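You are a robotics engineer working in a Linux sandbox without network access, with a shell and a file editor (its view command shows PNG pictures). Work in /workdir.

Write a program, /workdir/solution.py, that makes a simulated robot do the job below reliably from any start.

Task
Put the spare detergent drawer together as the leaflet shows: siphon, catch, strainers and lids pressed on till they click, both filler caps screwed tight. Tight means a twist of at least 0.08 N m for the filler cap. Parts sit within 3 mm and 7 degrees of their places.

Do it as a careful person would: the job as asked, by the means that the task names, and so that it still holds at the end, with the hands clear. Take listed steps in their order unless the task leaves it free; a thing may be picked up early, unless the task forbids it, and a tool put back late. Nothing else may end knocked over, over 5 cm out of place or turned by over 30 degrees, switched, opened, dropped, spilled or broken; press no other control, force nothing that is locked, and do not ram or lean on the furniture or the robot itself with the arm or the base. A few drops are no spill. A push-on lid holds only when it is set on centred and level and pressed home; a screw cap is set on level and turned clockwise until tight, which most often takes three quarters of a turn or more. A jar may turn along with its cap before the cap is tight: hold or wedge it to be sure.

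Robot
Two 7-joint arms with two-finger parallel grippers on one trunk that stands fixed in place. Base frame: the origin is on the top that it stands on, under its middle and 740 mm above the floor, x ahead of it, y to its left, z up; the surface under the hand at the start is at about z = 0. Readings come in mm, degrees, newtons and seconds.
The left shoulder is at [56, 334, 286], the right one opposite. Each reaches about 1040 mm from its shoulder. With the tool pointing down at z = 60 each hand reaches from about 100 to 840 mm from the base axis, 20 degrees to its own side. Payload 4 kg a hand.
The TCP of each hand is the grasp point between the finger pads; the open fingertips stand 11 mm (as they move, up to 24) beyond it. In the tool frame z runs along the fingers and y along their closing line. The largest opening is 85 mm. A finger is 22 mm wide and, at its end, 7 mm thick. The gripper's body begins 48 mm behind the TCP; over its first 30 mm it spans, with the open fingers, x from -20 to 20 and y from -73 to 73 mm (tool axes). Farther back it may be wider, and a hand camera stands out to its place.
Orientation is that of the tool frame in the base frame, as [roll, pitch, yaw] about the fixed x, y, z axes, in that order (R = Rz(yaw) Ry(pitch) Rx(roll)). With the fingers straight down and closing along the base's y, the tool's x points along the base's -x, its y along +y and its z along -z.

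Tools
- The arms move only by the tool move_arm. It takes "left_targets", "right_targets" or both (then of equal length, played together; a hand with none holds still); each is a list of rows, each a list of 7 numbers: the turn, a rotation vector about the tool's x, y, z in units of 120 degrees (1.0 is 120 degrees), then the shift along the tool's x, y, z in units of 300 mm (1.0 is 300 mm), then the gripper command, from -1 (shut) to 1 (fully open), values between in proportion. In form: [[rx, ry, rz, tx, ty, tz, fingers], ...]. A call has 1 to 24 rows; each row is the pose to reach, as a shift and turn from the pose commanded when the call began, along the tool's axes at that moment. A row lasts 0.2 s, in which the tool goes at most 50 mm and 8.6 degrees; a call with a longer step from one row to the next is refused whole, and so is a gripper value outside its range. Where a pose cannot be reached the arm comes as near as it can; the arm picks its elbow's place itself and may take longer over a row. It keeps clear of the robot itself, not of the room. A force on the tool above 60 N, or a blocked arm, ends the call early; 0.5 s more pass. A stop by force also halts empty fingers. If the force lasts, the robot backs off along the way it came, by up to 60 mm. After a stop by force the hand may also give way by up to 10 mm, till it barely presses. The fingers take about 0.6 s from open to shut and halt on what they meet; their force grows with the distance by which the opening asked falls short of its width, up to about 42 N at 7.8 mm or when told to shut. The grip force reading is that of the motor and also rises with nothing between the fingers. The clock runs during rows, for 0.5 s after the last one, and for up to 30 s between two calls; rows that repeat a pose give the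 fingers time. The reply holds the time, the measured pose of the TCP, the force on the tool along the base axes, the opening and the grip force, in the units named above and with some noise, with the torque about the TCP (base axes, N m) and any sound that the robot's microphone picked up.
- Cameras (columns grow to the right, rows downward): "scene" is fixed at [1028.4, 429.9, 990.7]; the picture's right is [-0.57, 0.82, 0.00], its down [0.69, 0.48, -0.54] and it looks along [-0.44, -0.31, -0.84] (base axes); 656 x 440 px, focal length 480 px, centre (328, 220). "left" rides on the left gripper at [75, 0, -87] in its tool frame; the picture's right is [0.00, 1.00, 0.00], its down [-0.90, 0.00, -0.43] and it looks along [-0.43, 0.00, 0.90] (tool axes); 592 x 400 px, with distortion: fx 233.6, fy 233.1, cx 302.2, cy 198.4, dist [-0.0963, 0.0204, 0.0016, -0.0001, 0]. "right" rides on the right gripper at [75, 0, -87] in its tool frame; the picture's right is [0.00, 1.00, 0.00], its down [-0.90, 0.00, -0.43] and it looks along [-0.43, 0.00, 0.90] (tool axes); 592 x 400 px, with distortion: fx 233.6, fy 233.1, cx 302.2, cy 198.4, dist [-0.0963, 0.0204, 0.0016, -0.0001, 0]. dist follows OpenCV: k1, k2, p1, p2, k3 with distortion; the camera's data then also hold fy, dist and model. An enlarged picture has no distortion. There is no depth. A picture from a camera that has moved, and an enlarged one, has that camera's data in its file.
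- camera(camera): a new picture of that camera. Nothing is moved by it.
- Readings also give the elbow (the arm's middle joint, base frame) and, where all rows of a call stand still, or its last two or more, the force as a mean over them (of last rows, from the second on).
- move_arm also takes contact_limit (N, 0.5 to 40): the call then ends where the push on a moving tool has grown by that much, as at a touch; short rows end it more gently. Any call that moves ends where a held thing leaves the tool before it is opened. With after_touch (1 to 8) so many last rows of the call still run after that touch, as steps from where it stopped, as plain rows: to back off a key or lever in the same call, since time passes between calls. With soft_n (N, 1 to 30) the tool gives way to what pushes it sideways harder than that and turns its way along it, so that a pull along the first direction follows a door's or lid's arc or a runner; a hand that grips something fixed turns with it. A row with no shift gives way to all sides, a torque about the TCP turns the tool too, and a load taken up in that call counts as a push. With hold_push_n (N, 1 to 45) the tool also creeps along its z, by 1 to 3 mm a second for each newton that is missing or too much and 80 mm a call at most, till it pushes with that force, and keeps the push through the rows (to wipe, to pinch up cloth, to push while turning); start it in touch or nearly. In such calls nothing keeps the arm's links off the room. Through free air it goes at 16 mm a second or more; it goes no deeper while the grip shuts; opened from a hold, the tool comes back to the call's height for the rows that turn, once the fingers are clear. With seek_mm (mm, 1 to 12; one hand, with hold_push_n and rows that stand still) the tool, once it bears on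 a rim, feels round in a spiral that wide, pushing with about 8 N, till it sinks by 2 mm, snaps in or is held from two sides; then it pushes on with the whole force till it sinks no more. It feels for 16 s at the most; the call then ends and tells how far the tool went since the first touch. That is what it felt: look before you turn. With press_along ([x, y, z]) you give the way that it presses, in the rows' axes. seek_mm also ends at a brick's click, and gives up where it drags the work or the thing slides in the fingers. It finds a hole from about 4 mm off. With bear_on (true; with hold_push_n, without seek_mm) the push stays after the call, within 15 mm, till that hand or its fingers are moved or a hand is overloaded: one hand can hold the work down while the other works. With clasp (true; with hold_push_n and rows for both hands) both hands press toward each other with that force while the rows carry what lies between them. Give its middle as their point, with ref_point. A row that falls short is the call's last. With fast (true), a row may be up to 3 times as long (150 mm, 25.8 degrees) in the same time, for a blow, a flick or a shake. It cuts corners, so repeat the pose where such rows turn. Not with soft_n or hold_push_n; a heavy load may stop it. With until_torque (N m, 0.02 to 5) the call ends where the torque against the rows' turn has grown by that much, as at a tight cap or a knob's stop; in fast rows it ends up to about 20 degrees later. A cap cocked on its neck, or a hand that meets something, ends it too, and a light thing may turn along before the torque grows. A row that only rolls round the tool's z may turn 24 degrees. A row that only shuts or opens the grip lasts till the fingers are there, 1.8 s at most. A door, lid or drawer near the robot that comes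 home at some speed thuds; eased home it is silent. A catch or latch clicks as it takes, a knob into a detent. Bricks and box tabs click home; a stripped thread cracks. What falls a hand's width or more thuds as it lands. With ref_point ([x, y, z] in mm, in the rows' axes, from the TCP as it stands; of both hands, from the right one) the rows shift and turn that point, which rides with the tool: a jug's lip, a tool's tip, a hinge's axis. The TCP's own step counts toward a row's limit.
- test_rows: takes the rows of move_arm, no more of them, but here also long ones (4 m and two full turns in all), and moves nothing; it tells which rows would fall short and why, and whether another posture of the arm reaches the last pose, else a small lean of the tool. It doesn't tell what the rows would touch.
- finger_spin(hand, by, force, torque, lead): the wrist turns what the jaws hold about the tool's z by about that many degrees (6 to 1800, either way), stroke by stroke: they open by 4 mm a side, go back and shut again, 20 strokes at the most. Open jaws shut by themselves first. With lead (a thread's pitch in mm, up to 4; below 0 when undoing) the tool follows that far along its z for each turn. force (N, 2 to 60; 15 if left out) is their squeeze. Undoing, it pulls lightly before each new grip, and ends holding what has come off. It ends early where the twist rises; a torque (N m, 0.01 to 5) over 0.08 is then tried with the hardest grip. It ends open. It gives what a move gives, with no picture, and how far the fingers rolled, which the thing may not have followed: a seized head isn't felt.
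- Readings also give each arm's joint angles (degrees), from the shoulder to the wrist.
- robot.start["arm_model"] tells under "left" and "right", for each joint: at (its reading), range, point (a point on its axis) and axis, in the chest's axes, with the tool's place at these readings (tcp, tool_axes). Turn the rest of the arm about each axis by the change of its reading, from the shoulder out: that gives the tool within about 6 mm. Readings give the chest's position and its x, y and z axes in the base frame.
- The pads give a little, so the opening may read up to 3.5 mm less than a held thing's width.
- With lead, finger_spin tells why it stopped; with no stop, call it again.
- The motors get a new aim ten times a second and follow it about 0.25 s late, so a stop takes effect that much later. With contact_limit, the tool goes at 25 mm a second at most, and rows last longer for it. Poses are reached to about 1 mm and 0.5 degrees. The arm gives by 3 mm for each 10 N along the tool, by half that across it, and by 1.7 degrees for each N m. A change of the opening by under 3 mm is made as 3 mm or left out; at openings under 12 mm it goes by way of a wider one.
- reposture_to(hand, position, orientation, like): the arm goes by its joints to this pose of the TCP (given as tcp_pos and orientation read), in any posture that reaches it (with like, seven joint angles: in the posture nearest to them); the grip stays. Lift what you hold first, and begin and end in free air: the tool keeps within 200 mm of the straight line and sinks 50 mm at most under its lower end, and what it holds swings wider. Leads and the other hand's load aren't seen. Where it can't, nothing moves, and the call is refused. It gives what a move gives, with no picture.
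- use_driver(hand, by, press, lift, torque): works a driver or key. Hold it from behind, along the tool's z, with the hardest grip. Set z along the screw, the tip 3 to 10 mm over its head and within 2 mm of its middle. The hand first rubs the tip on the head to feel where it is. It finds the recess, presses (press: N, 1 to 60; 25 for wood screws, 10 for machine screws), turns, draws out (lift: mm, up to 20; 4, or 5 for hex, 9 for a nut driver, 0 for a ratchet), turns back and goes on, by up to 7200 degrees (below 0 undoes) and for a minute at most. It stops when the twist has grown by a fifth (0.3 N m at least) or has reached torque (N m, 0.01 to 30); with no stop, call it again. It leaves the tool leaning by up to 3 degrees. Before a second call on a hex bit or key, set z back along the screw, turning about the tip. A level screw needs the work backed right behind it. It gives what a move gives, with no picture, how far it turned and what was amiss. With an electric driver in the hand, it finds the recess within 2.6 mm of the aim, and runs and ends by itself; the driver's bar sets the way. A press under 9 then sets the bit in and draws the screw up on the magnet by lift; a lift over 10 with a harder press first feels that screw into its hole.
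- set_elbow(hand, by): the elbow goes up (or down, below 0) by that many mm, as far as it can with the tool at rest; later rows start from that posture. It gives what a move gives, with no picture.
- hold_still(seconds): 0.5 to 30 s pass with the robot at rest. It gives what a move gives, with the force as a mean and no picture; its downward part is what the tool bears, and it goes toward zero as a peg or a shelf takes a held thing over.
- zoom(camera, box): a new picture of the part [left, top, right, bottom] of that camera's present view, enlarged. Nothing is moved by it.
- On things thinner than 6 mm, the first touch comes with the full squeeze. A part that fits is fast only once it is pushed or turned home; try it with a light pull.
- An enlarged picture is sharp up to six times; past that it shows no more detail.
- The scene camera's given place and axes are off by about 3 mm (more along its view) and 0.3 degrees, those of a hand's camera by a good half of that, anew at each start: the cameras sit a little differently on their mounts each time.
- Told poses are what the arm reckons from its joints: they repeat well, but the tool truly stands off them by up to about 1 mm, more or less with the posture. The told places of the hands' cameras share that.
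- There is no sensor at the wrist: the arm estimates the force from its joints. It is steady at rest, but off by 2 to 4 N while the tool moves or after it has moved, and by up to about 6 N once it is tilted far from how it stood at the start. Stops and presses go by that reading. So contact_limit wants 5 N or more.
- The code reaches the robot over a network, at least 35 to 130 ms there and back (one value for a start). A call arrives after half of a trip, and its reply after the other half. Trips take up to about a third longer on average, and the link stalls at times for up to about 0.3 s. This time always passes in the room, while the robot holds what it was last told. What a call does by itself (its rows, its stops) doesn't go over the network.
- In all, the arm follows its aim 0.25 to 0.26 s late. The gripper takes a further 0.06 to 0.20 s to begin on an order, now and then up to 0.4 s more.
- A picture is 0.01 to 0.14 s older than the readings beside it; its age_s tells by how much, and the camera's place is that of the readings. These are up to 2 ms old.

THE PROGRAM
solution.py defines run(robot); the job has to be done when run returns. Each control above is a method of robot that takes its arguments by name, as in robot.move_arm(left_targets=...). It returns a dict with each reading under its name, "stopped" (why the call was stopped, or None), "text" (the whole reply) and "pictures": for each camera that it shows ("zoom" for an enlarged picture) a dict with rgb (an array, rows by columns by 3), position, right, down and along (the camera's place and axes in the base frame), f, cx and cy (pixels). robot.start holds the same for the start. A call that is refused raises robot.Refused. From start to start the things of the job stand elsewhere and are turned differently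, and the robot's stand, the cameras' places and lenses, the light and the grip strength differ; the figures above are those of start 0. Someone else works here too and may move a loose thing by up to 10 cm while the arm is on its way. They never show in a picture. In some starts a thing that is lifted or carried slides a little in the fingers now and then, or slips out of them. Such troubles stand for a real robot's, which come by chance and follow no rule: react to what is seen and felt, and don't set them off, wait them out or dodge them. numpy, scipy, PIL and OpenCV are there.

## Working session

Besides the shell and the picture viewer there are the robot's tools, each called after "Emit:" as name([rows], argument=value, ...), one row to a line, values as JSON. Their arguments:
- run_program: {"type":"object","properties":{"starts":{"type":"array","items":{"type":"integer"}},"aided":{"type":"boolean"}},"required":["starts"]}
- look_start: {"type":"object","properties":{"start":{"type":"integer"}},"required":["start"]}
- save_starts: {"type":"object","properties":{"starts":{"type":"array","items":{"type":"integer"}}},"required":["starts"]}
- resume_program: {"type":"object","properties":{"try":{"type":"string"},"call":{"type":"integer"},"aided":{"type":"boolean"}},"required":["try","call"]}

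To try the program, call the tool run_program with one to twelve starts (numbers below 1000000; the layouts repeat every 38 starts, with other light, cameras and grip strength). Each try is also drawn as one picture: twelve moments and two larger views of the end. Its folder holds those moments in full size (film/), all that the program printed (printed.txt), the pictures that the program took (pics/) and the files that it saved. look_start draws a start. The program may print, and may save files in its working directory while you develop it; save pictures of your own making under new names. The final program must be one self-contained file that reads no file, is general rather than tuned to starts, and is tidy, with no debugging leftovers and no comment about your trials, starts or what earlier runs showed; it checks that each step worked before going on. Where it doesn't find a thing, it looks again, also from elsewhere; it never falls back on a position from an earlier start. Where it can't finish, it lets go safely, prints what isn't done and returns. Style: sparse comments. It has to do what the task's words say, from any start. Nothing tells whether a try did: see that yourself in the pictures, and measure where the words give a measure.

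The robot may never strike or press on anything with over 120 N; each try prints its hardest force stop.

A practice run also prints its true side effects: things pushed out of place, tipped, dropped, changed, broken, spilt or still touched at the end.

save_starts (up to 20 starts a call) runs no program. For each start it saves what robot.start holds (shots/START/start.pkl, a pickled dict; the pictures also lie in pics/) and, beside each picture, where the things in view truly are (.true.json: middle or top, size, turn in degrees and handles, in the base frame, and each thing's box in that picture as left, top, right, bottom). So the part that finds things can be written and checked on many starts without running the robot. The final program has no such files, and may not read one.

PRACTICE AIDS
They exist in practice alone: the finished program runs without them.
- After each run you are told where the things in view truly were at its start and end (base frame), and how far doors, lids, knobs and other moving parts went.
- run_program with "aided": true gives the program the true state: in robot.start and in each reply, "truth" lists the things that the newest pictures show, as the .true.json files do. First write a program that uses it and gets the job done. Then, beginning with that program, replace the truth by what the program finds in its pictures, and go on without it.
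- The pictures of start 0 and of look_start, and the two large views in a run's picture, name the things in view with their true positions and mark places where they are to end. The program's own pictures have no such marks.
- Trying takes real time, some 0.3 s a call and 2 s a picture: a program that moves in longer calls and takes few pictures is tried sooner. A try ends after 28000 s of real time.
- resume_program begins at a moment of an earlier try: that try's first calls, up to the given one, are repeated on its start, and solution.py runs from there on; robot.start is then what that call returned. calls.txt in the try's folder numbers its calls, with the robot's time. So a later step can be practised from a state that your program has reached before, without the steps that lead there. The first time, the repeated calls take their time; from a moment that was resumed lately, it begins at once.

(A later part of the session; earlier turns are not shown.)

View /workdir/v/a.png

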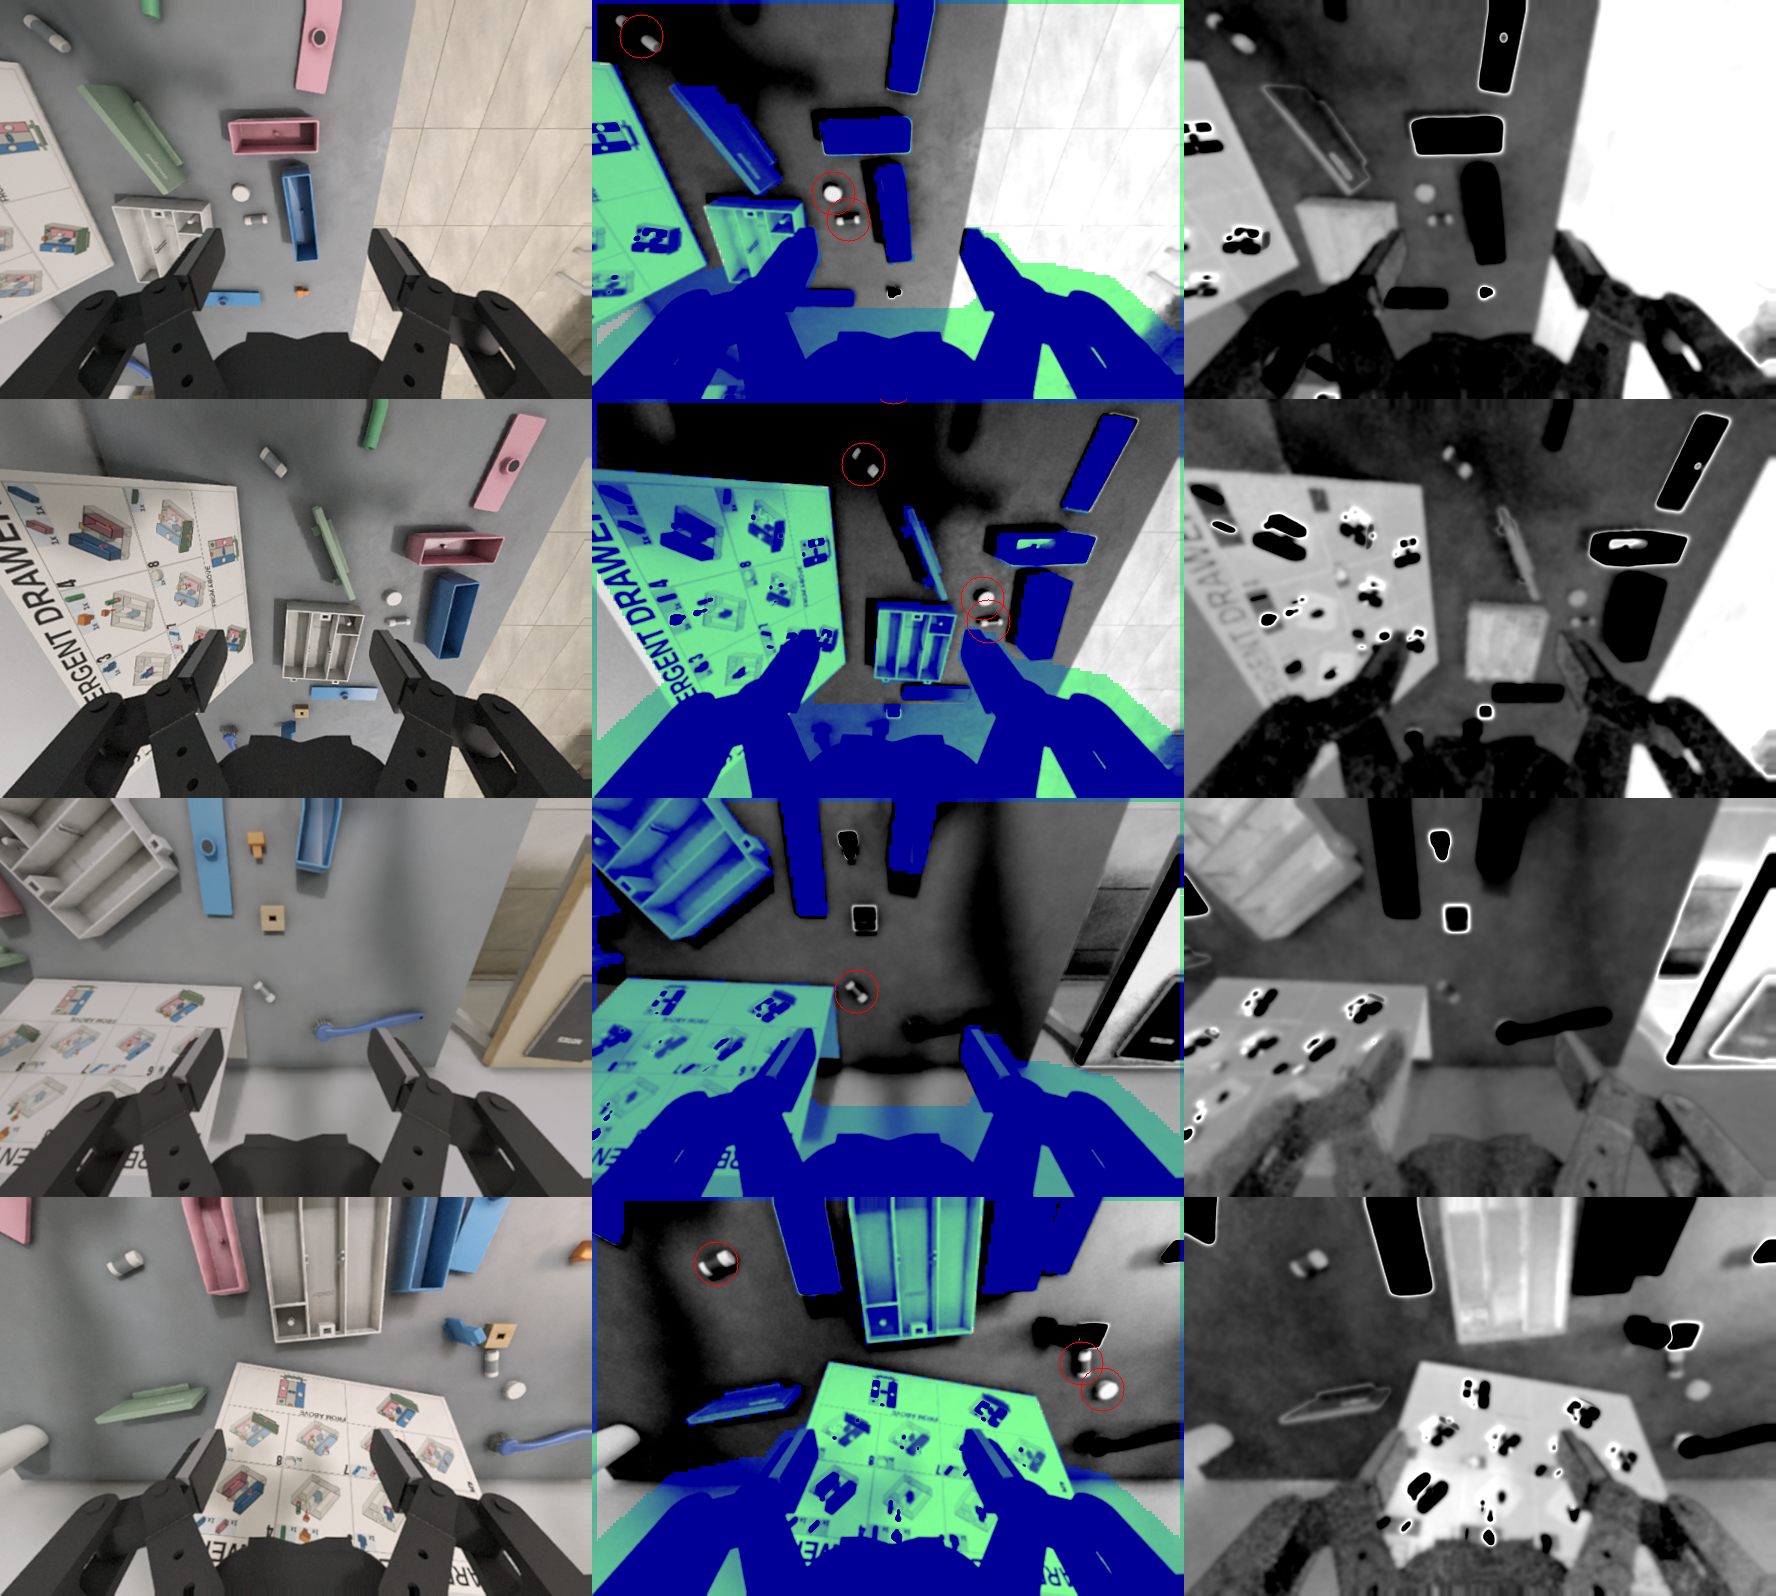

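```bash
cd /workdir && export OPENBLAS_NUM_THREADS=1 && python3 - <<'EOF'
p='src/b_parts.py'; s=open(p).read()
s=s.replace("return np.clip(0.25 + bright * level + warm * (a - b), 0, 1) * np.clip(3 - np.hypot(a, b) / 0.1, 0, 1)",
"return np.maximum(np.minimum(bright * level + warm * (a - b), 2.5 - np.hypot(a, b) / 0.1), -0.5)")
open(p,'w').write(s)
p='src/g_search.py'; s=open(p).read()
old=s[s.index("        likeness = kind.tint(cv2.Gauss"):s.index("    spots = spots[np.argsort(-blobs)")]
new='''        size = kind.shape.reach * view.f / view.eye[2]
        likeness = kind.tint(cv2.GaussianBlur(view.rgb, (0, 0), 0.25 * depth))
        likeness = cv2.morphologyEx(likeness, cv2.MORPH_TOPHAT, np.ones((int(size) * 2 + 1,) * 2, np.uint8))
        maps.append(np.where(mask, likeness, np.nan))
        pixels = view.project(spots + apply(kind.rests[0], kind.shape.middle))[0]
        blobs += np.nan_to_num(sample(cv2.GaussianBlur(np.minimum(likeness, 0.6) * mask, (0, 0), 0.3 * size), pixels))
'''
s=s.replace(old,new)
open(p,'w').write(s)
EOF
time python3 t12.py
```

```text
t 7.112988233566284
leaflet         n=38 score [0.57 0.72 0.86] rank [0.  2.3 6. ] false 293 [(0.96, 27, 0), (0.96, 18, 0), (0.95, 28, 0)] miss 0 []
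tray            n=37 score [0.65 0.78 0.9 ] rank [0. 0. 1.] false 264 [(0.79, 37, 0), (0.77, 31, 0), (0.76, 37, 0)] miss 1 [(34, 0, 1.0)]
detergent tank  n=50 score [0.38 0.55 0.84] rank [0. 1. 3.] false 213 [(0.92, 5, 0), (0.89, 8, 0), (0.86, 12, 0)] miss 0 []
softener tank   n=30 score [0.42 0.7  0.93] rank [0. 1. 2.] false 129 [(0.97, 30, 1), (0.96, 24, 1), (0.92, 36, 1)] miss 0 []
detergent lid   n=33 score [0.46 0.54 0.87] rank [0. 1. 3.] false 361 [(0.86, 36, 1), (0.76, 13, 0), (0.76, 0, 1)] miss 0 []
softener lid    n=27 score [0.66 0.83 0.97] rank [0. 0. 0.] false 176 [(0.87, 13, 0), (0.75, 3, 0), (0.69, 8, 1)] miss 0 []
drawer front    n=51 score [0.65 0.82 0.94] rank [0. 0. 0.] false 179 [(0.69, 37, 1), (0.65, 19, 1), (0.64, 0, 1)] miss 0 []
powder flap     n=35 score [0.43 0.89 0.96] rank [0. 0. 0.] false 132 [(0.67, 28, 0), (0.58, 0, 0), (0.55, 28, 1)] miss 0 []
release catch   n=51 score [0.55 0.92 0.99] rank [0. 0. 5.] false 468 [(0.69, 2, 1), (0.67, 2, 1), (0.65, 2, 1)] miss 2 [(15, 1, 1.0), (36, 1, 0.8)]
siphon cap      n=26 score [0.48 0.87 0.98] rank [0. 1. 1.] false 41 [(0.46, 36, 1), (0.45, 27, 1), (0.45, 19, 1)] miss 0 []
strainer        n=57 score [0.55 0.65 0.8 ] rank [1. 3. 9.] false 513 [(0.78, 27, 0), (0.76, 27, 0), (0.74, 34, 0)] miss 17 [(0, 0, 1.0), (0, 1, 1.0), (0, 1, 1.0), (1, 0, 1.0), (2, 1, 1.0), (9, 1, 1.0)]
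filler cap      n=70 score [0.31 0.63 0.97] rank [0. 1. 5.] false 640 [(0.71, 34, 1), (0.7, 20, 0), (0.67, 34, 0)] miss 12 [(0, 1, 1.0), (2, 1, 1.0), (6, 1, 1.0), (10, 1, 1.0), (13, 1, 1.0), (22, 1, 1.0)]
block           n=60 score [0.45 0.89 0.99] rank [0. 0. 0.] false 286 [(0.61, 11, 0), (0.6, 30, 0), (0.56, 24, 0)] miss 2 [(24, 1, 1.0), (25, 1, 0.9)]
real	4m31.158s
user	4m41.232s
sys	0m9.631s
```

```bash
cd /workdir && export OPENBLAS_NUM_THREADS=1 && cat > t13.py <<'EOF'
exec(open('dev/shot.py').read())
ims=[]
for i,k in((0,0),(0,1),(1,0),(2,1),(9,1),(6,1)):
    H,room,leaflet,tray,parts=setup(i)
    v=hand_views(H)[k]; v.rgb*=table_balance(v).astype(np.float32); v.blurs={}
    known=[(p.shape,p.T) for p in [leaflet,tray]+parts if p.shape.reach>60]
    m=uncovered(v,known)
    im=draw(v,[]); im[~m]//=2
    for kind,col in((parts[5].kind,(0,0,255)),(parts[9].kind,(0,255,0))):
        spots=table_grid(1.3*probe_depth(kind)); spots=spots[v.inside(v.project(spots)[0])&(np.linalg.norm(spots-v.eye,axis=1)<800)]
        for s,T in sightings(kind,[v],[m],spots):
            u=v.project(apply(T,kind.shape.middle))[0].astype(int); cv2.circle(im,u,14 if col[2] else 17,col,1); cv2.putText(im,f'{s:.2f}',u+(15,0 if col[2] else 12),0,.4,col)
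    ims.append(im)
mont(ims,3,'v/a.png')
EOF
python3 t13.py
```

```text
(no output)
```

View /workdir/v/a.png

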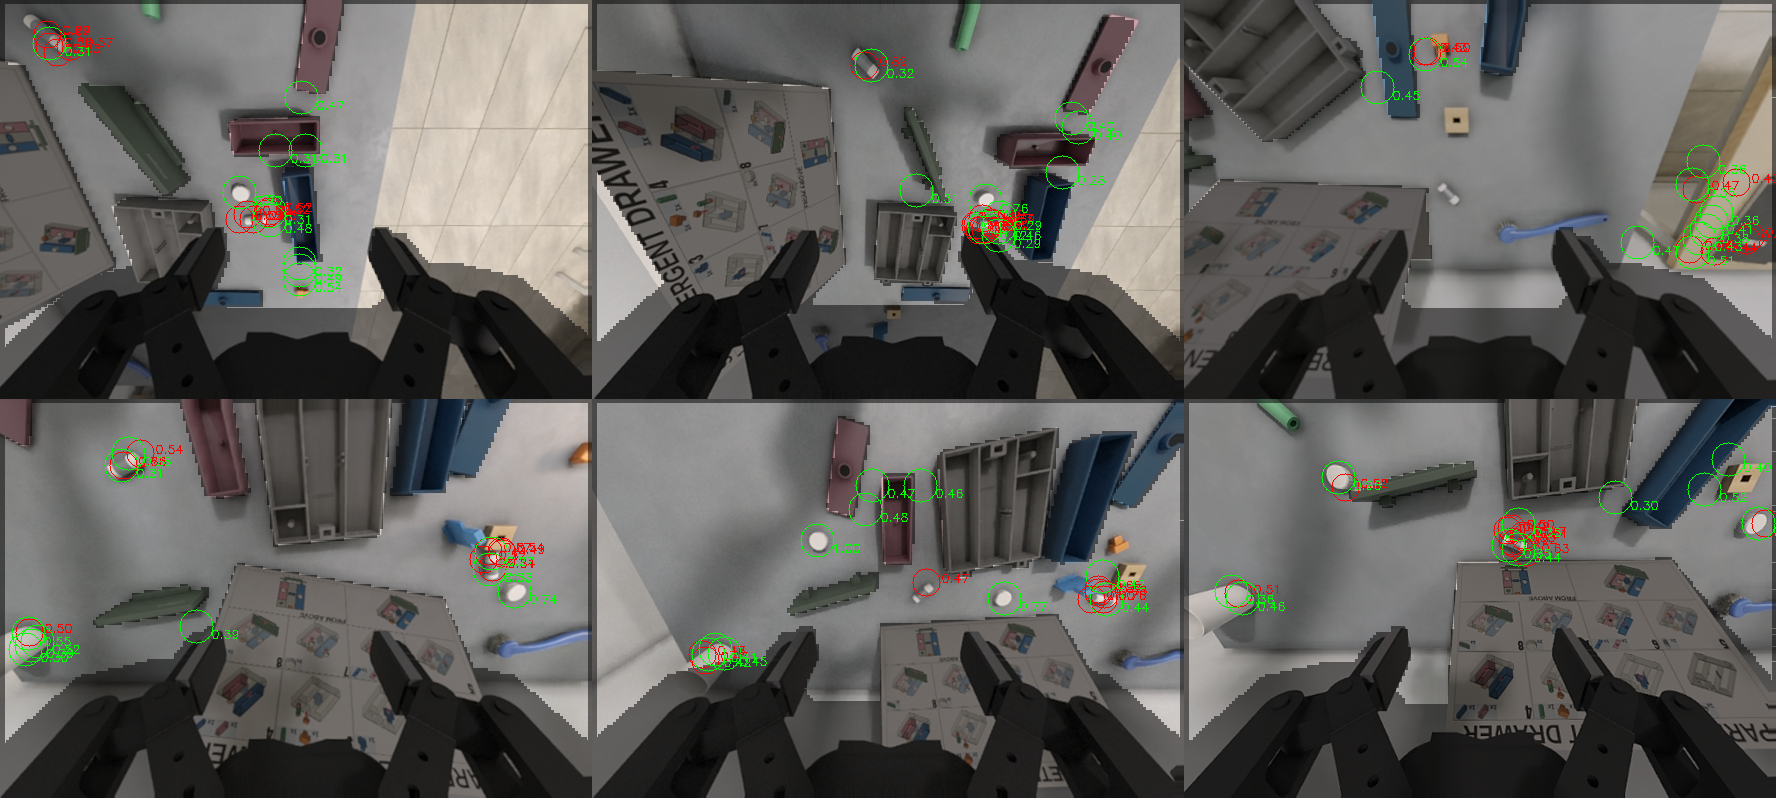

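```bash
cd /workdir && export OPENBLAS_NUM_THREADS=1 && python3 - <<'EOF'
p='src/g_search.py'; s=open(p).read()
old=s[s.index("def contrast(likeness):"):]
new='''def sample(image, pixels):
    flat = np.asarray(pixels, np.float32).reshape(-1, 2)
    rows = np.resize(flat, (len(flat) // 1000 + 1, 1000, 2))
    return cv2.remap(image, rows, None, cv2.INTER_LINEAR, borderValue=np.nan).ravel()[:len(flat)].reshape(pixels.shape[:-1])


def clearness(likeness):
    """How evenly the pairs of probes have the colour inside and not outside; hidden probes are NaN."""
    worth = np.clip(3 * (likeness[..., 0] - likeness[..., 1]), 0, 1)
    count = np.isfinite(worth).sum(-1)
    mean, square = (np.nansum(worth ** k, -1) / np.maximum(count, 1) for k in (1, 2))
    return (mean - 0.5 * np.sqrt(np.maximum(square - mean ** 2, 0))) * np.clip(count / 20, 0, 1) ** 1.5


def uncovered(view, others):
    """The pixels that show the table or things not yet known."""
    pixels = np.stack(np.meshgrid(*(np.arange(1, n, 3) for n in view.size)), -1)
    seen = view.sees(view.on_level(pixels.reshape(-1, 2), 2), others).reshape(pixels.shape[:2])
    seen = cv2.resize(seen.astype(np.uint8), view.size, interpolation=cv2.INTER_NEAREST)
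    return cv2.erode(seen, np.ones((3, 3))) > 0


def colour_map(kind, view, mask):
    """How much each pixel has a kind's colour, and the same averaged over the kind's size."""
    size = kind.shape.reach * view.f / view.eye[2]
    likeness = kind.tint(cv2.GaussianBlur(view.rgb, (0, 0), 0.22 * probe_depth(kind)))
    if kind.tint is white:
        levels = np.clip(np.where(mask, likeness, 0) * 100 + 100, 0, 255).astype(np.uint8)
        likeness -= cv2.medianBlur(levels, 2 * min(int(1.5 * size), 100) + 1) / np.float32(100) - 1
    likeness = np.clip(likeness, 0, 1)
    return np.where(mask, likeness, np.nan), cv2.GaussianBlur(np.minimum(likeness, 0.4) * mask, (0, 0), 0.4 * size)


def sightings(kind, views, masks, ways=1, most=8):
    """Poses on the table at which the views show a kind's colour in its outline, the clearest first."""
    depth, reach = probe_depth(kind), kind.shape.reach
    maps = [colour_map(kind, view, mask) for view, mask in zip(views, masks)]
    spots = table_grid(1.3 * depth)
    spots = spots[np.min([np.linalg.norm(spots - view.eye, axis=1) for view in views], 0) < SIGHT + reach]
    middles = spots + apply(kind.rests[0], kind.shape.middle)
    mass = np.nansum([sample(blobs, view.project(middles)[0]) for view, (_, blobs) in zip(views, maps)], 0)
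    spots = spots[np.argsort(-mass)[:np.clip((mass > 0.04).sum(), 1, 5000)]].astype(np.float32)
    found = []
    for way, rest in enumerate(kind.rests[:ways]):
        period = 360 / kind.turns if abs(rest[2, 2]) > 0.99 else 360
        yaws = np.linspace(0, period, 1 if period < 20 else int(period * reach / (80 * depth)), endpoint=False)
        sights = [unit(view.eye - spots - apply(rest, kind.shape.middle)) for view in views]
        scores = []
        for yaw in yaws:
            samples = []
            for view, sight, (likeness, _) in zip(views, sights, maps):
                slope = np.minimum(np.degrees(np.arccos(sight[:, 2])) // 15, 4).astype(int)
                bearing = ((np.degrees(np.arctan2(sight[:, 1], sight[:, 0])) - yaw) // 20 % 18).astype(int)
                pairs = probe_table(kind, way)[slope, bearing].reshape(len(spots), -1, 3) @ turn(Z, -yaw)
                samples.append(sample(likeness, view.project(pairs + spots[:, None])[0]))
            scores.append(clearness(np.concatenate(samples, 1).reshape(len(spots), -1, 2)))
        scores = np.array(scores)
        for _ in range(most):
            k, i = np.unravel_index(scores.argmax(), scores.shape)
            if scores[k, i] < 0.2:
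                break
            found.append((scores[k, i], pose(turn(Z, yaws[k]), spots[i]) @ rest))
            alike = np.abs((yaws - yaws[k] + period / 2) % period - period / 2) < 45
            close = np.linalg.norm(spots - spots[i], axis=1) < reach
            scores[close & (alike[:, None] | (scores < 0.6 * scores[k, i]))] = 0
    return sorted(found, key=lambda pair: -pair[0])[:most]
'''
s=s.replace(old,new).replace("def table_grid(","SIGHT = 750.0  # mm within which a hand's camera is trusted to find a part\n\n\ndef table_grid(",1)
open(p,'w').write(s)
p='src/b_parts.py'; s=open(p).read()
s=s.replace("white, cream = pale(0.8, 1.5), pale(0.2, 4)","white, cream = pale(0.8, 1.5), pale(0.15, 5)")
open(p,'w').write(s)
s=open('t12.py').read()
s=s.replace("S=sightings(kind,views,masks,spots)","S=sightings(kind,views,masks)")
s=''.join(l for l in s.splitlines(True) if 'spots' not in l)
s=s.replace("a=angle_between(p.T@kind.symmetries,T).min()","a=angle_between(p.T@kind.symmetries,T).min()\n                    if kind.turns==24 and 'filler' not in p.name: a=min(a,angle_between(pose(turn(Z,180))@p.T@kind.symmetries,T).min())")
s=s.replace("<750","<700").replace("vis>.7","vis>.8")
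open('t12.py','w').write(s)
s=open('t13.py').read()
s=''.join(l for l in s.splitlines(True) if 'spots=' not in l).replace(',spots)',')')
open('t13.py','w').write(s)
EOF
(python3 t12.py $(seq 0 18) > /tmp/a.txt &  python3 t12.py $(seq 19 37) > /tmp/b.txt; wait); cat /tmp/a.txt /tmp/b.txt | cut -c1-230
```

```text
t 7.183993816375732
leaflet         n=19 score [0.51 0.59 0.74] rank [0.  1.2 3. ] false 119 [(0.93, 10, 0), (0.83, 9, 0), (0.8, 3, 0)] miss 0 []
tray            n=19 score [0.42 0.55 0.71] rank [0. 1. 2.] false 109 [(0.62, 16, 0), (0.61, 8, 0), (0.6, 16, 0)] miss 0 []
detergent tank  n=24 score [0.23 0.36 0.79] rank [0. 1. 1.] false 43 [(0.92, 5, 0), (0.79, 8, 0), (0.68, 12, 0)] miss 0 []
softener tank   n=16 score [0.59 0.63 0.99] rank [0. 0. 1.] false 20 [(1.0, 0, 0), (0.73, 9, 1), (0.67, 18, 1)] miss 0 []
detergent lid   n=13 score [0.61 0.66 0.95] rank [0. 0. 0.] false 93 [(0.64, 13, 0), (0.64, 10, 1), (0.63, 0, 1)] miss 0 []
softener lid    n=11 score [0.89 0.96 1.  ] rank [0. 0. 0.] false 49 [(0.85, 13, 0), (0.65, 3, 0), (0.61, 3, 1)] miss 0 []
drawer front    n=27 score [0.52 0.76 0.96] rank [0. 0. 0.] false 69 [(0.49, 0, 1), (0.47, 14, 1), (0.44, 15, 0)] miss 0 []
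powder flap     n=17 score [0.79 0.85 0.9 ] rank [0. 0. 0.] false 19 [(0.44, 0, 0), (0.4, 14, 0), (0.36, 13, 1)] miss 1 [(13, 1, 0.9)]
release catch   n=25 score [0.41 0.87 0.98] rank [0. 0. 6.] false 162 [(0.6, 8, 0), (0.55, 16, 0), (0.55, 11, 0)] miss 0 []
siphon cap      n=12 score [0.35 0.73 0.95] rank [0. 0. 0.] false 16 [(0.37, 7, 1), (0.34, 7, 1), (0.3, 4, 1)] miss 0 []
strainer        n=39 score [0.31 0.55 0.8 ] rank [0. 2. 3.] false 209 [(0.58, 5, 1), (0.55, 13, 1), (0.55, 10, 1)] miss 1 [(11, 1, 0.9)]
filler cap      n=30 score [0.38 0.5  0.89] rank [0. 1. 1.] false 64 [(0.48, 1, 0), (0.41, 0, 1), (0.4, 8, 1)] miss 6 [(0, 1, 1.0), (2, 1, 1.0), (6, 1, 1.0), (10, 1, 1.0), (13, 1, 1.0), (16, 0, 1.0)]
block           n=28 score [0.34 0.95 1.  ] rank [0. 0. 0.] false 77 [(0.55, 8, 0), (0.48, 11, 0), (0.48, 7, 0)] miss 0 []
t 7.616461515426636
leaflet         n=19 score [0.53 0.66 0.79] rank [0. 1. 1.] false 116 [(1.0, 28, 0), (1.0, 27, 0), (0.88, 20, 0)] miss 0 []
tray            n=18 score [0.55 0.65 0.77] rank [0. 1. 2.] false 113 [(0.69, 28, 0), (0.69, 20, 0), (0.68, 30, 0)] miss 1 [(34, 0, 1.0)]
detergent tank  n=25 score [0.41 0.47 0.77] rank [0. 0. 1.] false 41 [(0.8, 28, 0), (0.51, 24, 1), (0.46, 23, 0)] miss 0 []
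softener tank   n=14 score [0.53 0.67 0.91] rank [0.  0.7 1. ] false 28 [(1.0, 36, 1), (1.0, 24, 1), (0.94, 30, 1)] miss 0 []
detergent lid   n=16 score [0.22 0.35 0.87] rank [0. 1. 4.] false 77 [(0.83, 36, 1), (0.6, 29, 0), (0.55, 26, 0)] miss 2 [(33, 1, 1.0), (34, 1, 1.0)]
softener lid    n=16 score [0.52 0.68 0.91] rank [0. 0. 0.] false 43 [(0.55, 28, 1), (0.49, 28, 0), (0.48, 20, 1)] miss 0 []
drawer front    n=24 score [0.65 0.7  0.88] rank [0. 0. 0.] false 60 [(0.52, 37, 1), (0.45, 19, 1), (0.39, 24, 1)] miss 0 []
powder flap     n=16 score [0.8  0.86 0.98] rank [0. 0. 0.] false 21 [(0.52, 28, 0), (0.41, 23, 0), (0.37, 28, 1)] miss 0 []
release catch   n=26 score [0.46 0.9  1.  ] rank [0. 0. 2.] false 193 [(0.55, 30, 0), (0.53, 19, 1), (0.52, 25, 1)] miss 1 [(36, 1, 0.8)]
siphon cap      n=14 score [0.59 0.91 1.  ] rank [0. 0. 0.] false 26 [(0.35, 27, 1), (0.35, 27, 1), (0.3, 33, 1)] miss 0 []
strainer        n=29 score [0.39 0.54 0.83] rank [0.  1.2 5. ] false 201 [(0.65, 22, 1), (0.57, 28, 1), (0.57, 23, 0)] miss 4 [(21, 1, 1.0), (24, 0, 1.0), (25, 1, 1.0), (35, 1, 1.0)]
filler cap      n=36 score [0.32 0.45 0.86] rank [0. 1. 2.] false 72 [(0.43, 35, 1), (0.41, 28, 0), (0.39, 23, 0)] miss 6 [(23, 1, 1.0), (24, 1, 1.0), (29, 1, 0.9), (34, 1, 1.0), (35, 1, 1.0), (36, 1, 1.0)]
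block           n=33 score [0.34 0.86 0.99] rank [0. 0. 0.] false 82 [(0.53, 30, 0), (0.5, 24, 0), (0.44, 22, 0)] miss 1 [(25, 1, 0.9)]
```

```bash
cd /workdir && export OPENBLAS_NUM_THREADS=1 && python3 - <<'EOF'
p='src/g_search.py'; s=open(p).read()
s=s.replace('''def clearness(likeness):''','''def clearness(likeness, needed):''').replace("np.clip(count / 20, 0, 1) ** 1.5","np.clip(count / needed, 0, 1) ** 1.5")
s=s.replace("scores.append(clearness(np.concatenate(samples, 1).reshape(len(spots), -1, 2)))","scores.append(clearness(np.concatenate(samples, 1).reshape(len(spots), -1, 2), 10 + 10 * len(views)))")
s=s.replace("    return sorted(found, key=lambda pair: -pair[0])[:most]\n","""    return [T for _, T in sorted(found, key=lambda pair: -pair[0])[:most]]


def stands_out(kind, T, views, others):
    \"\"\"How clearly the views show a kind's colour within its outline at a pose.\"\"\"
    samples = []
    for view in views:
        pairs = apply(T, probes(kind.coloured, apply(inverse(T), view.eye), 0.7 * probe_depth(kind), 40))
        pixels = view.project(pairs)[0]
        seen = view.sees(pairs[:, 0], others) & view.sees(view.on_level(pixels[:, 1], pairs[:, 1, 2].min() - 1), others)
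        samples.append(np.where(seen[:, None], kind.tint(view.colours(pixels, 1.5)), np.nan))
    return clearness(np.concatenate(samples), 10 + 12 * len(views))
""")
open(p,'w').write(s)

p='src/f_plan.py'; s=open(p).read()
s=s.replace("        self.clutter = []\n","        self.clutter, self.table = [], [hand.arm.shoulder[:2] for hand in hands]\n")
s=s.replace("""        self.fixtures = Boxes(*zip(*(solid.box for solid in mast))) + balls([(0, 0, z) for z in (10, 35, 60)], 53)
""","""        self.mast = Shape(mast + [lathe([(110, 0), (110, 80)])], step=200)
        self.fixtures = Boxes(*zip(*(solid.box for solid in mast))) + balls([(0, 0, z) for z in (10, 35, 60)], 53)
""")
s=s.replace("""    def wall_gap(self""","""    def take_in(self, thing):
        \"\"\"A thing that lies on the table shows that there is table, and room round it.\"\"\"
        if thing is self.leaflet:
            self.widen(apply(thing.T, thing.shape.corners), 1)
        else:
            self.widen(thing.middle[None], 90 if thing.last_seen is not None else 130)
            self.table.append(thing.middle[:2])

    def wall_gap(self""")
s=s.replace("""    def gap(self, hand, q, fixed):""","""    def screens(self, without=()):
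        \"\"\"The shapes and poses of what may hide a thing from a camera.\"\"\"
        known = [t for t in self.things + [self.leaflet] if t.known and t not in without]
        return [(t.shape, t.T) for t in known] + [(self.mast, np.eye(4))]

    def gap(self, hand, q, fixed):""")
s=s.replace("""        footprint = Delaunay(np.array([h.arm.shoulder[:2] for h in room.hands]
                                      + [t.first_seen[:2] for t in room.things if hasattr(t, 'first_seen')]))
""","""        footprint = Delaunay(np.array(room.table))
""")
s=s.replace('''    def __init__(self, room, part):
        self.room, self.part = room, part
''','''    def __init__(self, room, part, failures=0):
        self.room, self.part = room, part
        self.whims = np.random.default_rng(failures).uniform(0, min(failures, 4) * 1.5, len(part.kind.grasps.costs))
''')
s=s.replace("offer.cost = offer.cost + offer.grasps.costs","offer.cost = offer.cost + offer.grasps.costs + self.whims")
s=s.replace("second = seat.cost + 1.5 * seat.grasps.costs","second = seat.cost + 1.5 * seat.grasps.costs + self.whims")
s=s.replace('''    def next_leg(self):
        part = self.part''','''    def next_leg(self, by_table=False):
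        part = self.part''')
s=s.replace('''        if best is None or best.cost > least + self.RELAY + 8:
            best = min(''','''        if by_table:
            best = min(filter(None, self.relays(takes)), key=lambda leg: leg.cost, default=best)
        elif best is None or best.cost > least + self.RELAY + 8:
            best = min(''')
open(p,'w').write(s)

p='src/b_parts.py'; s=open(p).read()
s=s.replace("self.base = self.local = self.gripped = self.sure = None\n","self.base = self.local = self.gripped = self.sure = self.last_seen = None\n")
s=s.replace('''    def forget(self):
        self.base = self.local = None
''','''    def forget(self):
        self.last_seen = self.middle if self.known else self.last_seen
        self.base = self.local = None
''')
s=s.replace('''    """The leaflet, the tray and the parts in the leaflet's order."""''','''    """The leaflet, the tray, the wooden block and the parts in the leaflet's order."""''')
s=s.replace("return Thing('leaflet', leaflet_kind()), tray, [","return Thing('leaflet', leaflet_kind()), tray, Thing('block', block_kind()), [")
open(p,'w').write(s)

p='src/e_hand.py'; s=open(p).read()
s=s.replace("self.load, self.fingers = None, 1.0","self.load, self.fingers, self.clicks, self.calibrated = None, 1.0, 0, False")
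s=s.replace("""        angles, position, self.q, self.force = (
            np.array(reply[f'{self.name}_{key}'], float) for key in ('orientation', 'tcp_pos', 'joint angles', 'force'))
""","""        angles, position, self.q, self.force, self.moment = (
            np.array(reply[f'{self.name}_{key}'], float)
            for key in ('orientation', 'tcp_pos', 'joint angles', 'force', 'moment'))
""")
s=s.replace("""        self.other.read(reply)
""","""        self.other.read(reply)
        self.clicks += any(word in str(reply.get('heard')) for word in ('snap', 'click'))
""")
open(p,'w').write(s)
for f in('dev/setup.py',):
    s=open(f).read().replace("leaflet,tray,parts=the_things()","leaflet,tray,_,parts=the_things()").replace("    for b in truth_of","    room.table+=[p.middle[:2] for p in parts if p.known]\n    for b in truth_of"); open(f,'w').write(s)
EOF
git init -q 2>/dev/null; mv src/h_job.py /tmp/h_job_old.py
cat > src/h_sight.py <<'EOF'


# ---------------------------------------------------------------- getting about

class Motion:
    def __init__(self, robot):
        self.robot = robot
        self.hands = left, right = Hand(robot, 'left'), Hand(robot, 'right')
        left.other, right.other = right, left
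        self.leaflet, self.tray, self.block, self.parts = the_things()
        self.things = [self.tray, self.block] + self.parts
        self.room = Room(self.hands, self.leaflet, self.things)

    def rise(self, hand, height=TRAVEL):
        lift = height - lowest(hand.boxes().at(hand.T))[0]
        if lift > 2:
            hand.move(shifted(hand.aim, lift * Z))

    def travel(self, hand, T, q, then=None):
        """Go through free air to a tool pose; the other arm makes way for it and for the pose that follows."""
        q = hand.arm.follow(q, T, 6)[0]
        if np.abs(q - hand.q).max() < 6 and hand.is_at(T, 25):
            return hand.move(T)
        ends = q if then is None else np.r_[q, hand.arm.follow(q, then, 6)[0]]
        meeting = hand.other.load is not None
        free = meeting or hand.body(ends).gap(self.room.other_arm(hand, 25)).min() > 15
        way = self.room.route(hand, q[0]) if free else None
        if way is None and not meeting:
            self.make_way(hand.other, hand.body(np.r_[np.linspace(hand.q, q[0], 4)[1:3], ends]).flat())
            way = self.room.route(hand, q[0])
        if way is None:
            raise Trouble(f'the {hand.name} hand has no free way')
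        for posture in way:
            hand.swing(posture)

    def make_way(self, hand, avoid):
        for refuge in self.room.refuges(hand, avoid)[:5]:
            way = self.room.route(hand, refuge)
            if way is not None:
                for posture in way:
                    hand.swing(posture)
                return


# ---------------------------------------------------------------- finding and measuring

def levelled(T):
    return pose(turn(Z, np.degrees(np.arctan2(T[1, 0], T[0, 0]))), np.r_[T[:2, 3], 0])


def around(shape, T, margin):
    return apply(T, shape.middle + CORNERS * ((shape.high - shape.low) / 2 + margin))


class Sight(Motion):
    PLAIN = 0.2  # the least worth of a sighting that is believed

    def measure(self, thing, views, prior, start=None, **options):
        """Fit a thing's shape to some views, the other known things being in the way."""
        start = thing.T if start is None else start
        found = fit(thing.shape, start, views, prior, thing.kind.tint, self.room.screens([thing]), **options)
        if thing.kind.turns > 4:
            middle = apply(found.T, thing.shape.middle)
            R = aligned(start[:3, 2], found.T[:3, 2]) @ start[:3, :3]
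            found.T = pose(R, middle - R @ thing.shape.middle)
        return found

    def identify(self, thing, views, start, doubt=1.3, **options):
        """Measure a thing that lies near a pose, and rate the result by edges and colour."""
        shift = doubt * probe_depth(thing.kind)
        prior = spread((shift, shift, 0.2), (0.2, 0.2, 50 * shift / thing.shape.reach))
        found = self.measure(thing, views, prior, start, **options)
        found.worth = found.score * stands_out(thing.kind, found.T, views, self.room.screens([thing]))
        return found

    def calibrate(self, hand):
        """Find how the camera sits on its mount from where it sees the open finger pads."""
        pads = pad_shape(85)
        views = [hand.look(apply(hand.T, solid.points * (1.3, 1, 1) + 3 * s * Y))
                 for solid, s in zip(pads.solids, (1, -1))]
        links = Shape([block(30, (44 * s, 63 * s), (-50, -28)) for s in (1, -1)], step=20)
        for view in views:
            view.blockers = [(links, hand.T)]
        found = fit(pads, hand.T, views, spread(1.5, 0.1))
        hand.calibrated = found.score > 0.6
        if hand.calibrated:
            hand.mount = inverse(views[0].told) @ hand.T @ inverse(found.T) @ views[0].T

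    def find_large(self):
        """Find the leaflet and the tray with all three cameras at once."""
        height, width = self.robot.start['pictures']['scene']['rgb'].shape[:2]
        picture = self.robot.zoom(camera='scene', box=[0, 0, width, height])['pictures']['zoom']
        arms = [piece for hand in self.hands for piece in hand.blockers()]
        views = [hand.look() for hand in self.hands]
        views.append(View(picture, blockers=arms, balance=table_balance(View(picture, blockers=arms))))
        for thing in (self.leaflet, self.tray):
            if not thing.known:
                masks = [uncovered(view, self.room.screens()) for view in views]
                fits = [self.identify(thing, views, T, wobble=3.0) for T in sightings(thing.kind, views, masks, most=12)]
                best = max(fits, key=lambda found: found.worth, default=None)
                if best is None or best.worth < self.PLAIN:
                    return
                thing.put(best.T)
                self.room.take_in(thing)

    def scan(self, hand, things, ways=1):
        """Find things in a hand's view, the large ones first; those that were known are found anew or lost."""
        whole = hand.look()
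        close_up = functools.cache(lambda x, y, z, size: hand.look(np.array([x, y, z]) + CORNERS * (size, size, 20)))
        for group in ([t for t in things if t.shape.reach > 60], [t for t in things if t.shape.reach <= 60]):
            guesses = [(thing, thing.T) for thing in group if thing.known]
            for thing in group:
                thing.forget()
            mask = uncovered(whole, self.room.screens()) if group else None
            for kind, thing in {thing.kind: thing for thing in group}.items():
                guesses += [(thing, T) for T in sightings(kind, [whole], [mask], ways)]
            fits = []
            for thing, T in guesses:
                centre = np.round(apply(T, thing.shape.middle) / 20) * 20
                view = close_up(*centre, 50 if thing.shape.reach <= 60 else 110)
                fits.append((self.identify(thing, [view], T), thing.kind))
            for found, kind in sorted(fits, key=lambda pair: -pair[0].worth):
                thing = next((t for t in group if t.kind is kind and not t.known), None)
                if thing and found.worth > self.PLAIN and kind.shape.boxes.at(found.T).gap(self.room.obstacles())[0] > -8:
                    thing.put(found.T)
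                    self.room.take_in(thing)
        return whole

    def lookout(self, spots, weights, heights):
        """The free hand, tool pose and posture that bring most of some weighted spots into view."""
        room, random, choices = self.room, np.random.default_rng(int(weights.sum() * 1e3)), []
        for hand in (hand for hand in self.hands if hand.load is None):
            count = 400
            tools = np.tile(np.eye(4), (count, 1, 1))
            tools[:, :3, :3] = Rotation.from_euler('xyz', random.uniform((160, -20, 0), (200, 20, 360), (count, 3)),
                                                   degrees=True).as_matrix()
            tools[:, :2, 3] = spots[random.choice(len(spots), count, p=weights / weights.sum()), :2]
            tools[:, :3, 3] += np.c_[random.normal(0, 150, (count, 2)), random.uniform(*heights, count)]
            gripper = hand.boxes().at(tools)
            cost, q = room.postures(hand, tools)
            cost[np.minimum(gripper.gap(room.tall()), room.wall_gap(gripper, False)) < 18] = np.inf
            view, screens = View(hand.lens), room.screens()
            for k in np.flatnonzero(cost < 4)[:25]:
                view.T, view.blockers = tools[k] @ CAMERA, hand.blockers(q[k])
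                gain = weights @ self.in_sight(view, spots, screens)
                choices.append((gain / (8 + cost[k] + np.abs(q[k] - hand.q).max() / 25), hand, tools[k], q[k]))
        if not choices:
            raise Trouble('there is no place to look from')
        return max(choices, key=lambda choice: choice[0])[1:]

    def in_sight(self, view, spots, screens):
        """How well a view shows each spot, from 0 to 1."""
        seen = view.sees(spots, screens) & view.inside(view.project(spots)[0], 25)
        return seen * np.clip((SIGHT - np.linalg.norm(spots - view.eye, axis=1)) / 250, 0, 1)

    def search(self, wanted, centre, radius, heights, ways=1, views=()):
        """Look from one new place after another until the wanted things are found; returns the views."""
        spots, views = table_grid(40) + 10 * Z, list(views)
        weights = 1 / (1 + (np.linalg.norm(spots - centre, axis=1) / radius) ** 4)
        weights *= np.min([np.linalg.norm(spots - hand.arm.shoulder, axis=1) for hand in self.hands], 0) < 1050
        for attempt in range(16):
            if all(thing.known for thing in wanted):
                return views
            screens = self.room.screens()
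            unseen = weights * np.prod([1 - 0.8 * self.in_sight(view, spots, screens) for view in views], 0)
            hand, T, q = self.lookout(spots, unseen * (1 + 1e-3 * attempt), heights)
            try:
                self.travel(hand, T, q)
            except Trouble:
                continue
            views.append(self.look_round(hand, ways if attempt < 8 else 9))
        raise Trouble('not found: ' + ', '.join(thing.name for thing in wanted if not thing.known))

    def look_round(self, hand, ways=1):
        if not hand.calibrated and hand.opening > 84:
            self.calibrate(hand)
        if not self.tray.known:
            self.find_large()
        return self.scan(hand, [t for t in self.things if not t.known and self.tray.known], ways)

    def survey(self):
        """Find everything on the table."""
        for hand in self.hands:
            hand.set_fingers(85)
            hand.feel(shifted(hand.T, max(420 - hand.T[2, 3], 0) * Z))
            hand.balance = table_balance(hand.look())
        views = [self.look_round(hand) for hand in self.hands]
        centre = self.tray.middle if self.tray.known else np.mean([hand.T[:3, 3] for hand in self.hands], 0) * (1, 1, 0)
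        for view in self.search([self.tray] + self.parts, centre, 450, (330, 440), views=views):
            self.note_clutter(view)
        for a, b in itertools.combinations(self.parts, 2):
            if a.kind is b.kind and (a.middle - b.middle) @ (a.parent.seat_in_room - b.parent.seat_in_room) < 0:
                a.local, b.local = b.local, a.local

    def note_clutter(self, view):
        """Keep clear of whatever else is brightly coloured; wood and floor tiles are not."""
        spots = table_grid(25) + 20 * Z
        spots = spots[self.in_sight(view, spots, ()) > 0]
        pixels = view.project(spots)[0]
        mask = cv2.erode(uncovered(view, self.room.screens()).astype(np.float32), np.ones((13, 13)))
        gaudy = (chroma(view.colours(pixels, 2.5))[1] > 0.25) & (sample(mask, pixels) > 0.5)
        gaudy &= balls(spots[:, None], 0).gap(self.room.obstacles(), 40.0) > 25
        if gaudy.any():
            self.room.clutter.append(balls(spots[gaudy], 24))

    def check_load(self, hand):
        """See how the held part sits in the fingers: as it was taken, unless it has clearly slid."""
        part, axes = hand.load, hand.T[:3, :3]
        views, start = [hand.look(around(part.shape, part.T, 10))], hand.T @ part.gripped
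        firm = spread((1.2, 0.3, 0.15), (0.5, 1.2, 0.5), axes @ np.c_[np.cross(Y, part.sure), Y, part.sure])
        found = self.measure(part, views, firm, start)
        fall = unit(-Z + axes[:, 1] * axes[2, 1])
        for doubt, good in ((1, 0.85), (3, 0.5)):
            if found.score < good:
                prior = np.c_[spread((doubt, 0.3, doubt), (1, 8 * doubt, 1), axes), np.r_[4 * fall, 0, 0, 0]]
                slid = self.measure(part, views, prior, start)
                if slid.score > found.score + 0.12:
                    found, part.gripped = slid, inverse(hand.T) @ slid.T
        if found.score < 0.3:
            raise Trouble(f'the {part.name} does not sit in the fingers as it should')
        part.put(found.T, hand)

    def check_drawer(self, hand, part):
        """Measure the drawer as far as it is built, and then what the part goes on."""
        tray, parent, mouth = self.tray, part.parent, part.home[:3, 3] + part.entry * Z
        views = [hand.look(mouth + CORNERS * (size, size, 10)) for size in (110, 45)]
        built = [t for t in self.things if t.fast or t is tray]
        drawer = Shape.joined([(t.shape, (inverse(tray.T) @ t.T)[:3, 3]) for t in built])
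        screens, best = self.room.screens(built), Fit(tray.T)
        for shift, swing in ((1.5, 0.7), (8, 5)):
            prior = spread((shift, shift, 0.5), (0.15, 0.15, swing))
            found = fit(drawer, levelled(tray.T), views, prior, white if len(built) < 4 else None, screens)
            best = found if found.score > best.score + 0.05 else best
            if best.score > 0.55:
                break
        if best.score < 0.35:
            raise Trouble('the drawer is not where it was')
        tray.put(best.T)
        if parent is not tray:
            found = self.measure(parent, views, spread((0.5, 0.5, 0.1), (0, 0, 0.2)))
            if found.score > 0.5:
                tray.put(found.T @ inverse(parent.T) @ tray.T)
EOF
python3 - <<'EOF'
p='/workdir/src/b_parts.py'; s=open(p).read()
s=s.replace('''        return self.parent.T @ self.seat
''','''        return self.parent.T @ self.seat

    @property
    def place(self):
        """Where the thing belongs in the finished drawer."""
        return self.T if self.parent is None else self.parent.place @ self.seat
''')
open(p,'w').write(s)
p='/workdir/src/h_sight.py'; s=open(p).read()
s=s.replace("(a.parent.seat_in_room - b.parent.seat_in_room)","(a.place - b.place)[:3, 3]")
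open(p,'w').write(s)
EOF
cat > src/i_job.py <<'EOF'


class Job(Sight):
    pass
EOF
cat > dev/e8.py <<'EOF'
_ALL={}
_ident=Sight.identify
_ROWS=[]
def identify(self,thing,views,start,*a,**k):
    F=_ident(self,thing,views,start,*a,**k)
    _ROWS.append((thing.name,F.T,F.score,F.worth,F.seen,start,views[0].eye.copy(),_CALLS[0]))
    return F
Sight.identify=identify
_lo=Sight.lookout
def lookout(self,*a):
    r=_lo(self,*a); log('lookout',r[0].name,r[1][:3,3],[t.name[:12] for t in self.things if not t.known]); return r
Sight.lookout=lookout
def run(robot):
    job=Job(robot)
    try: job.survey()
    except Exception: log(traceback.format_exc()[-900:])
    log('done',time.process_time(),_CALLS[0],[h.calibrated for h in job.hands],sum(len(c.half) for c in job.room.clutter))
    pickle.dump((_ROWS,[(t.name,t.local) for t in job.things+[job.leaflet]],[c.poses[:,:3,3] for c in job.room.clutter]),open('rows.pkl','wb'))
EOF
sed -i 's/^_QUIET=.*/_QUIET=("identify",)/' dev/spy.py && python3 dev/build.py dev/spy.py dev/e8.py && echo ok
```

```text
ok
```

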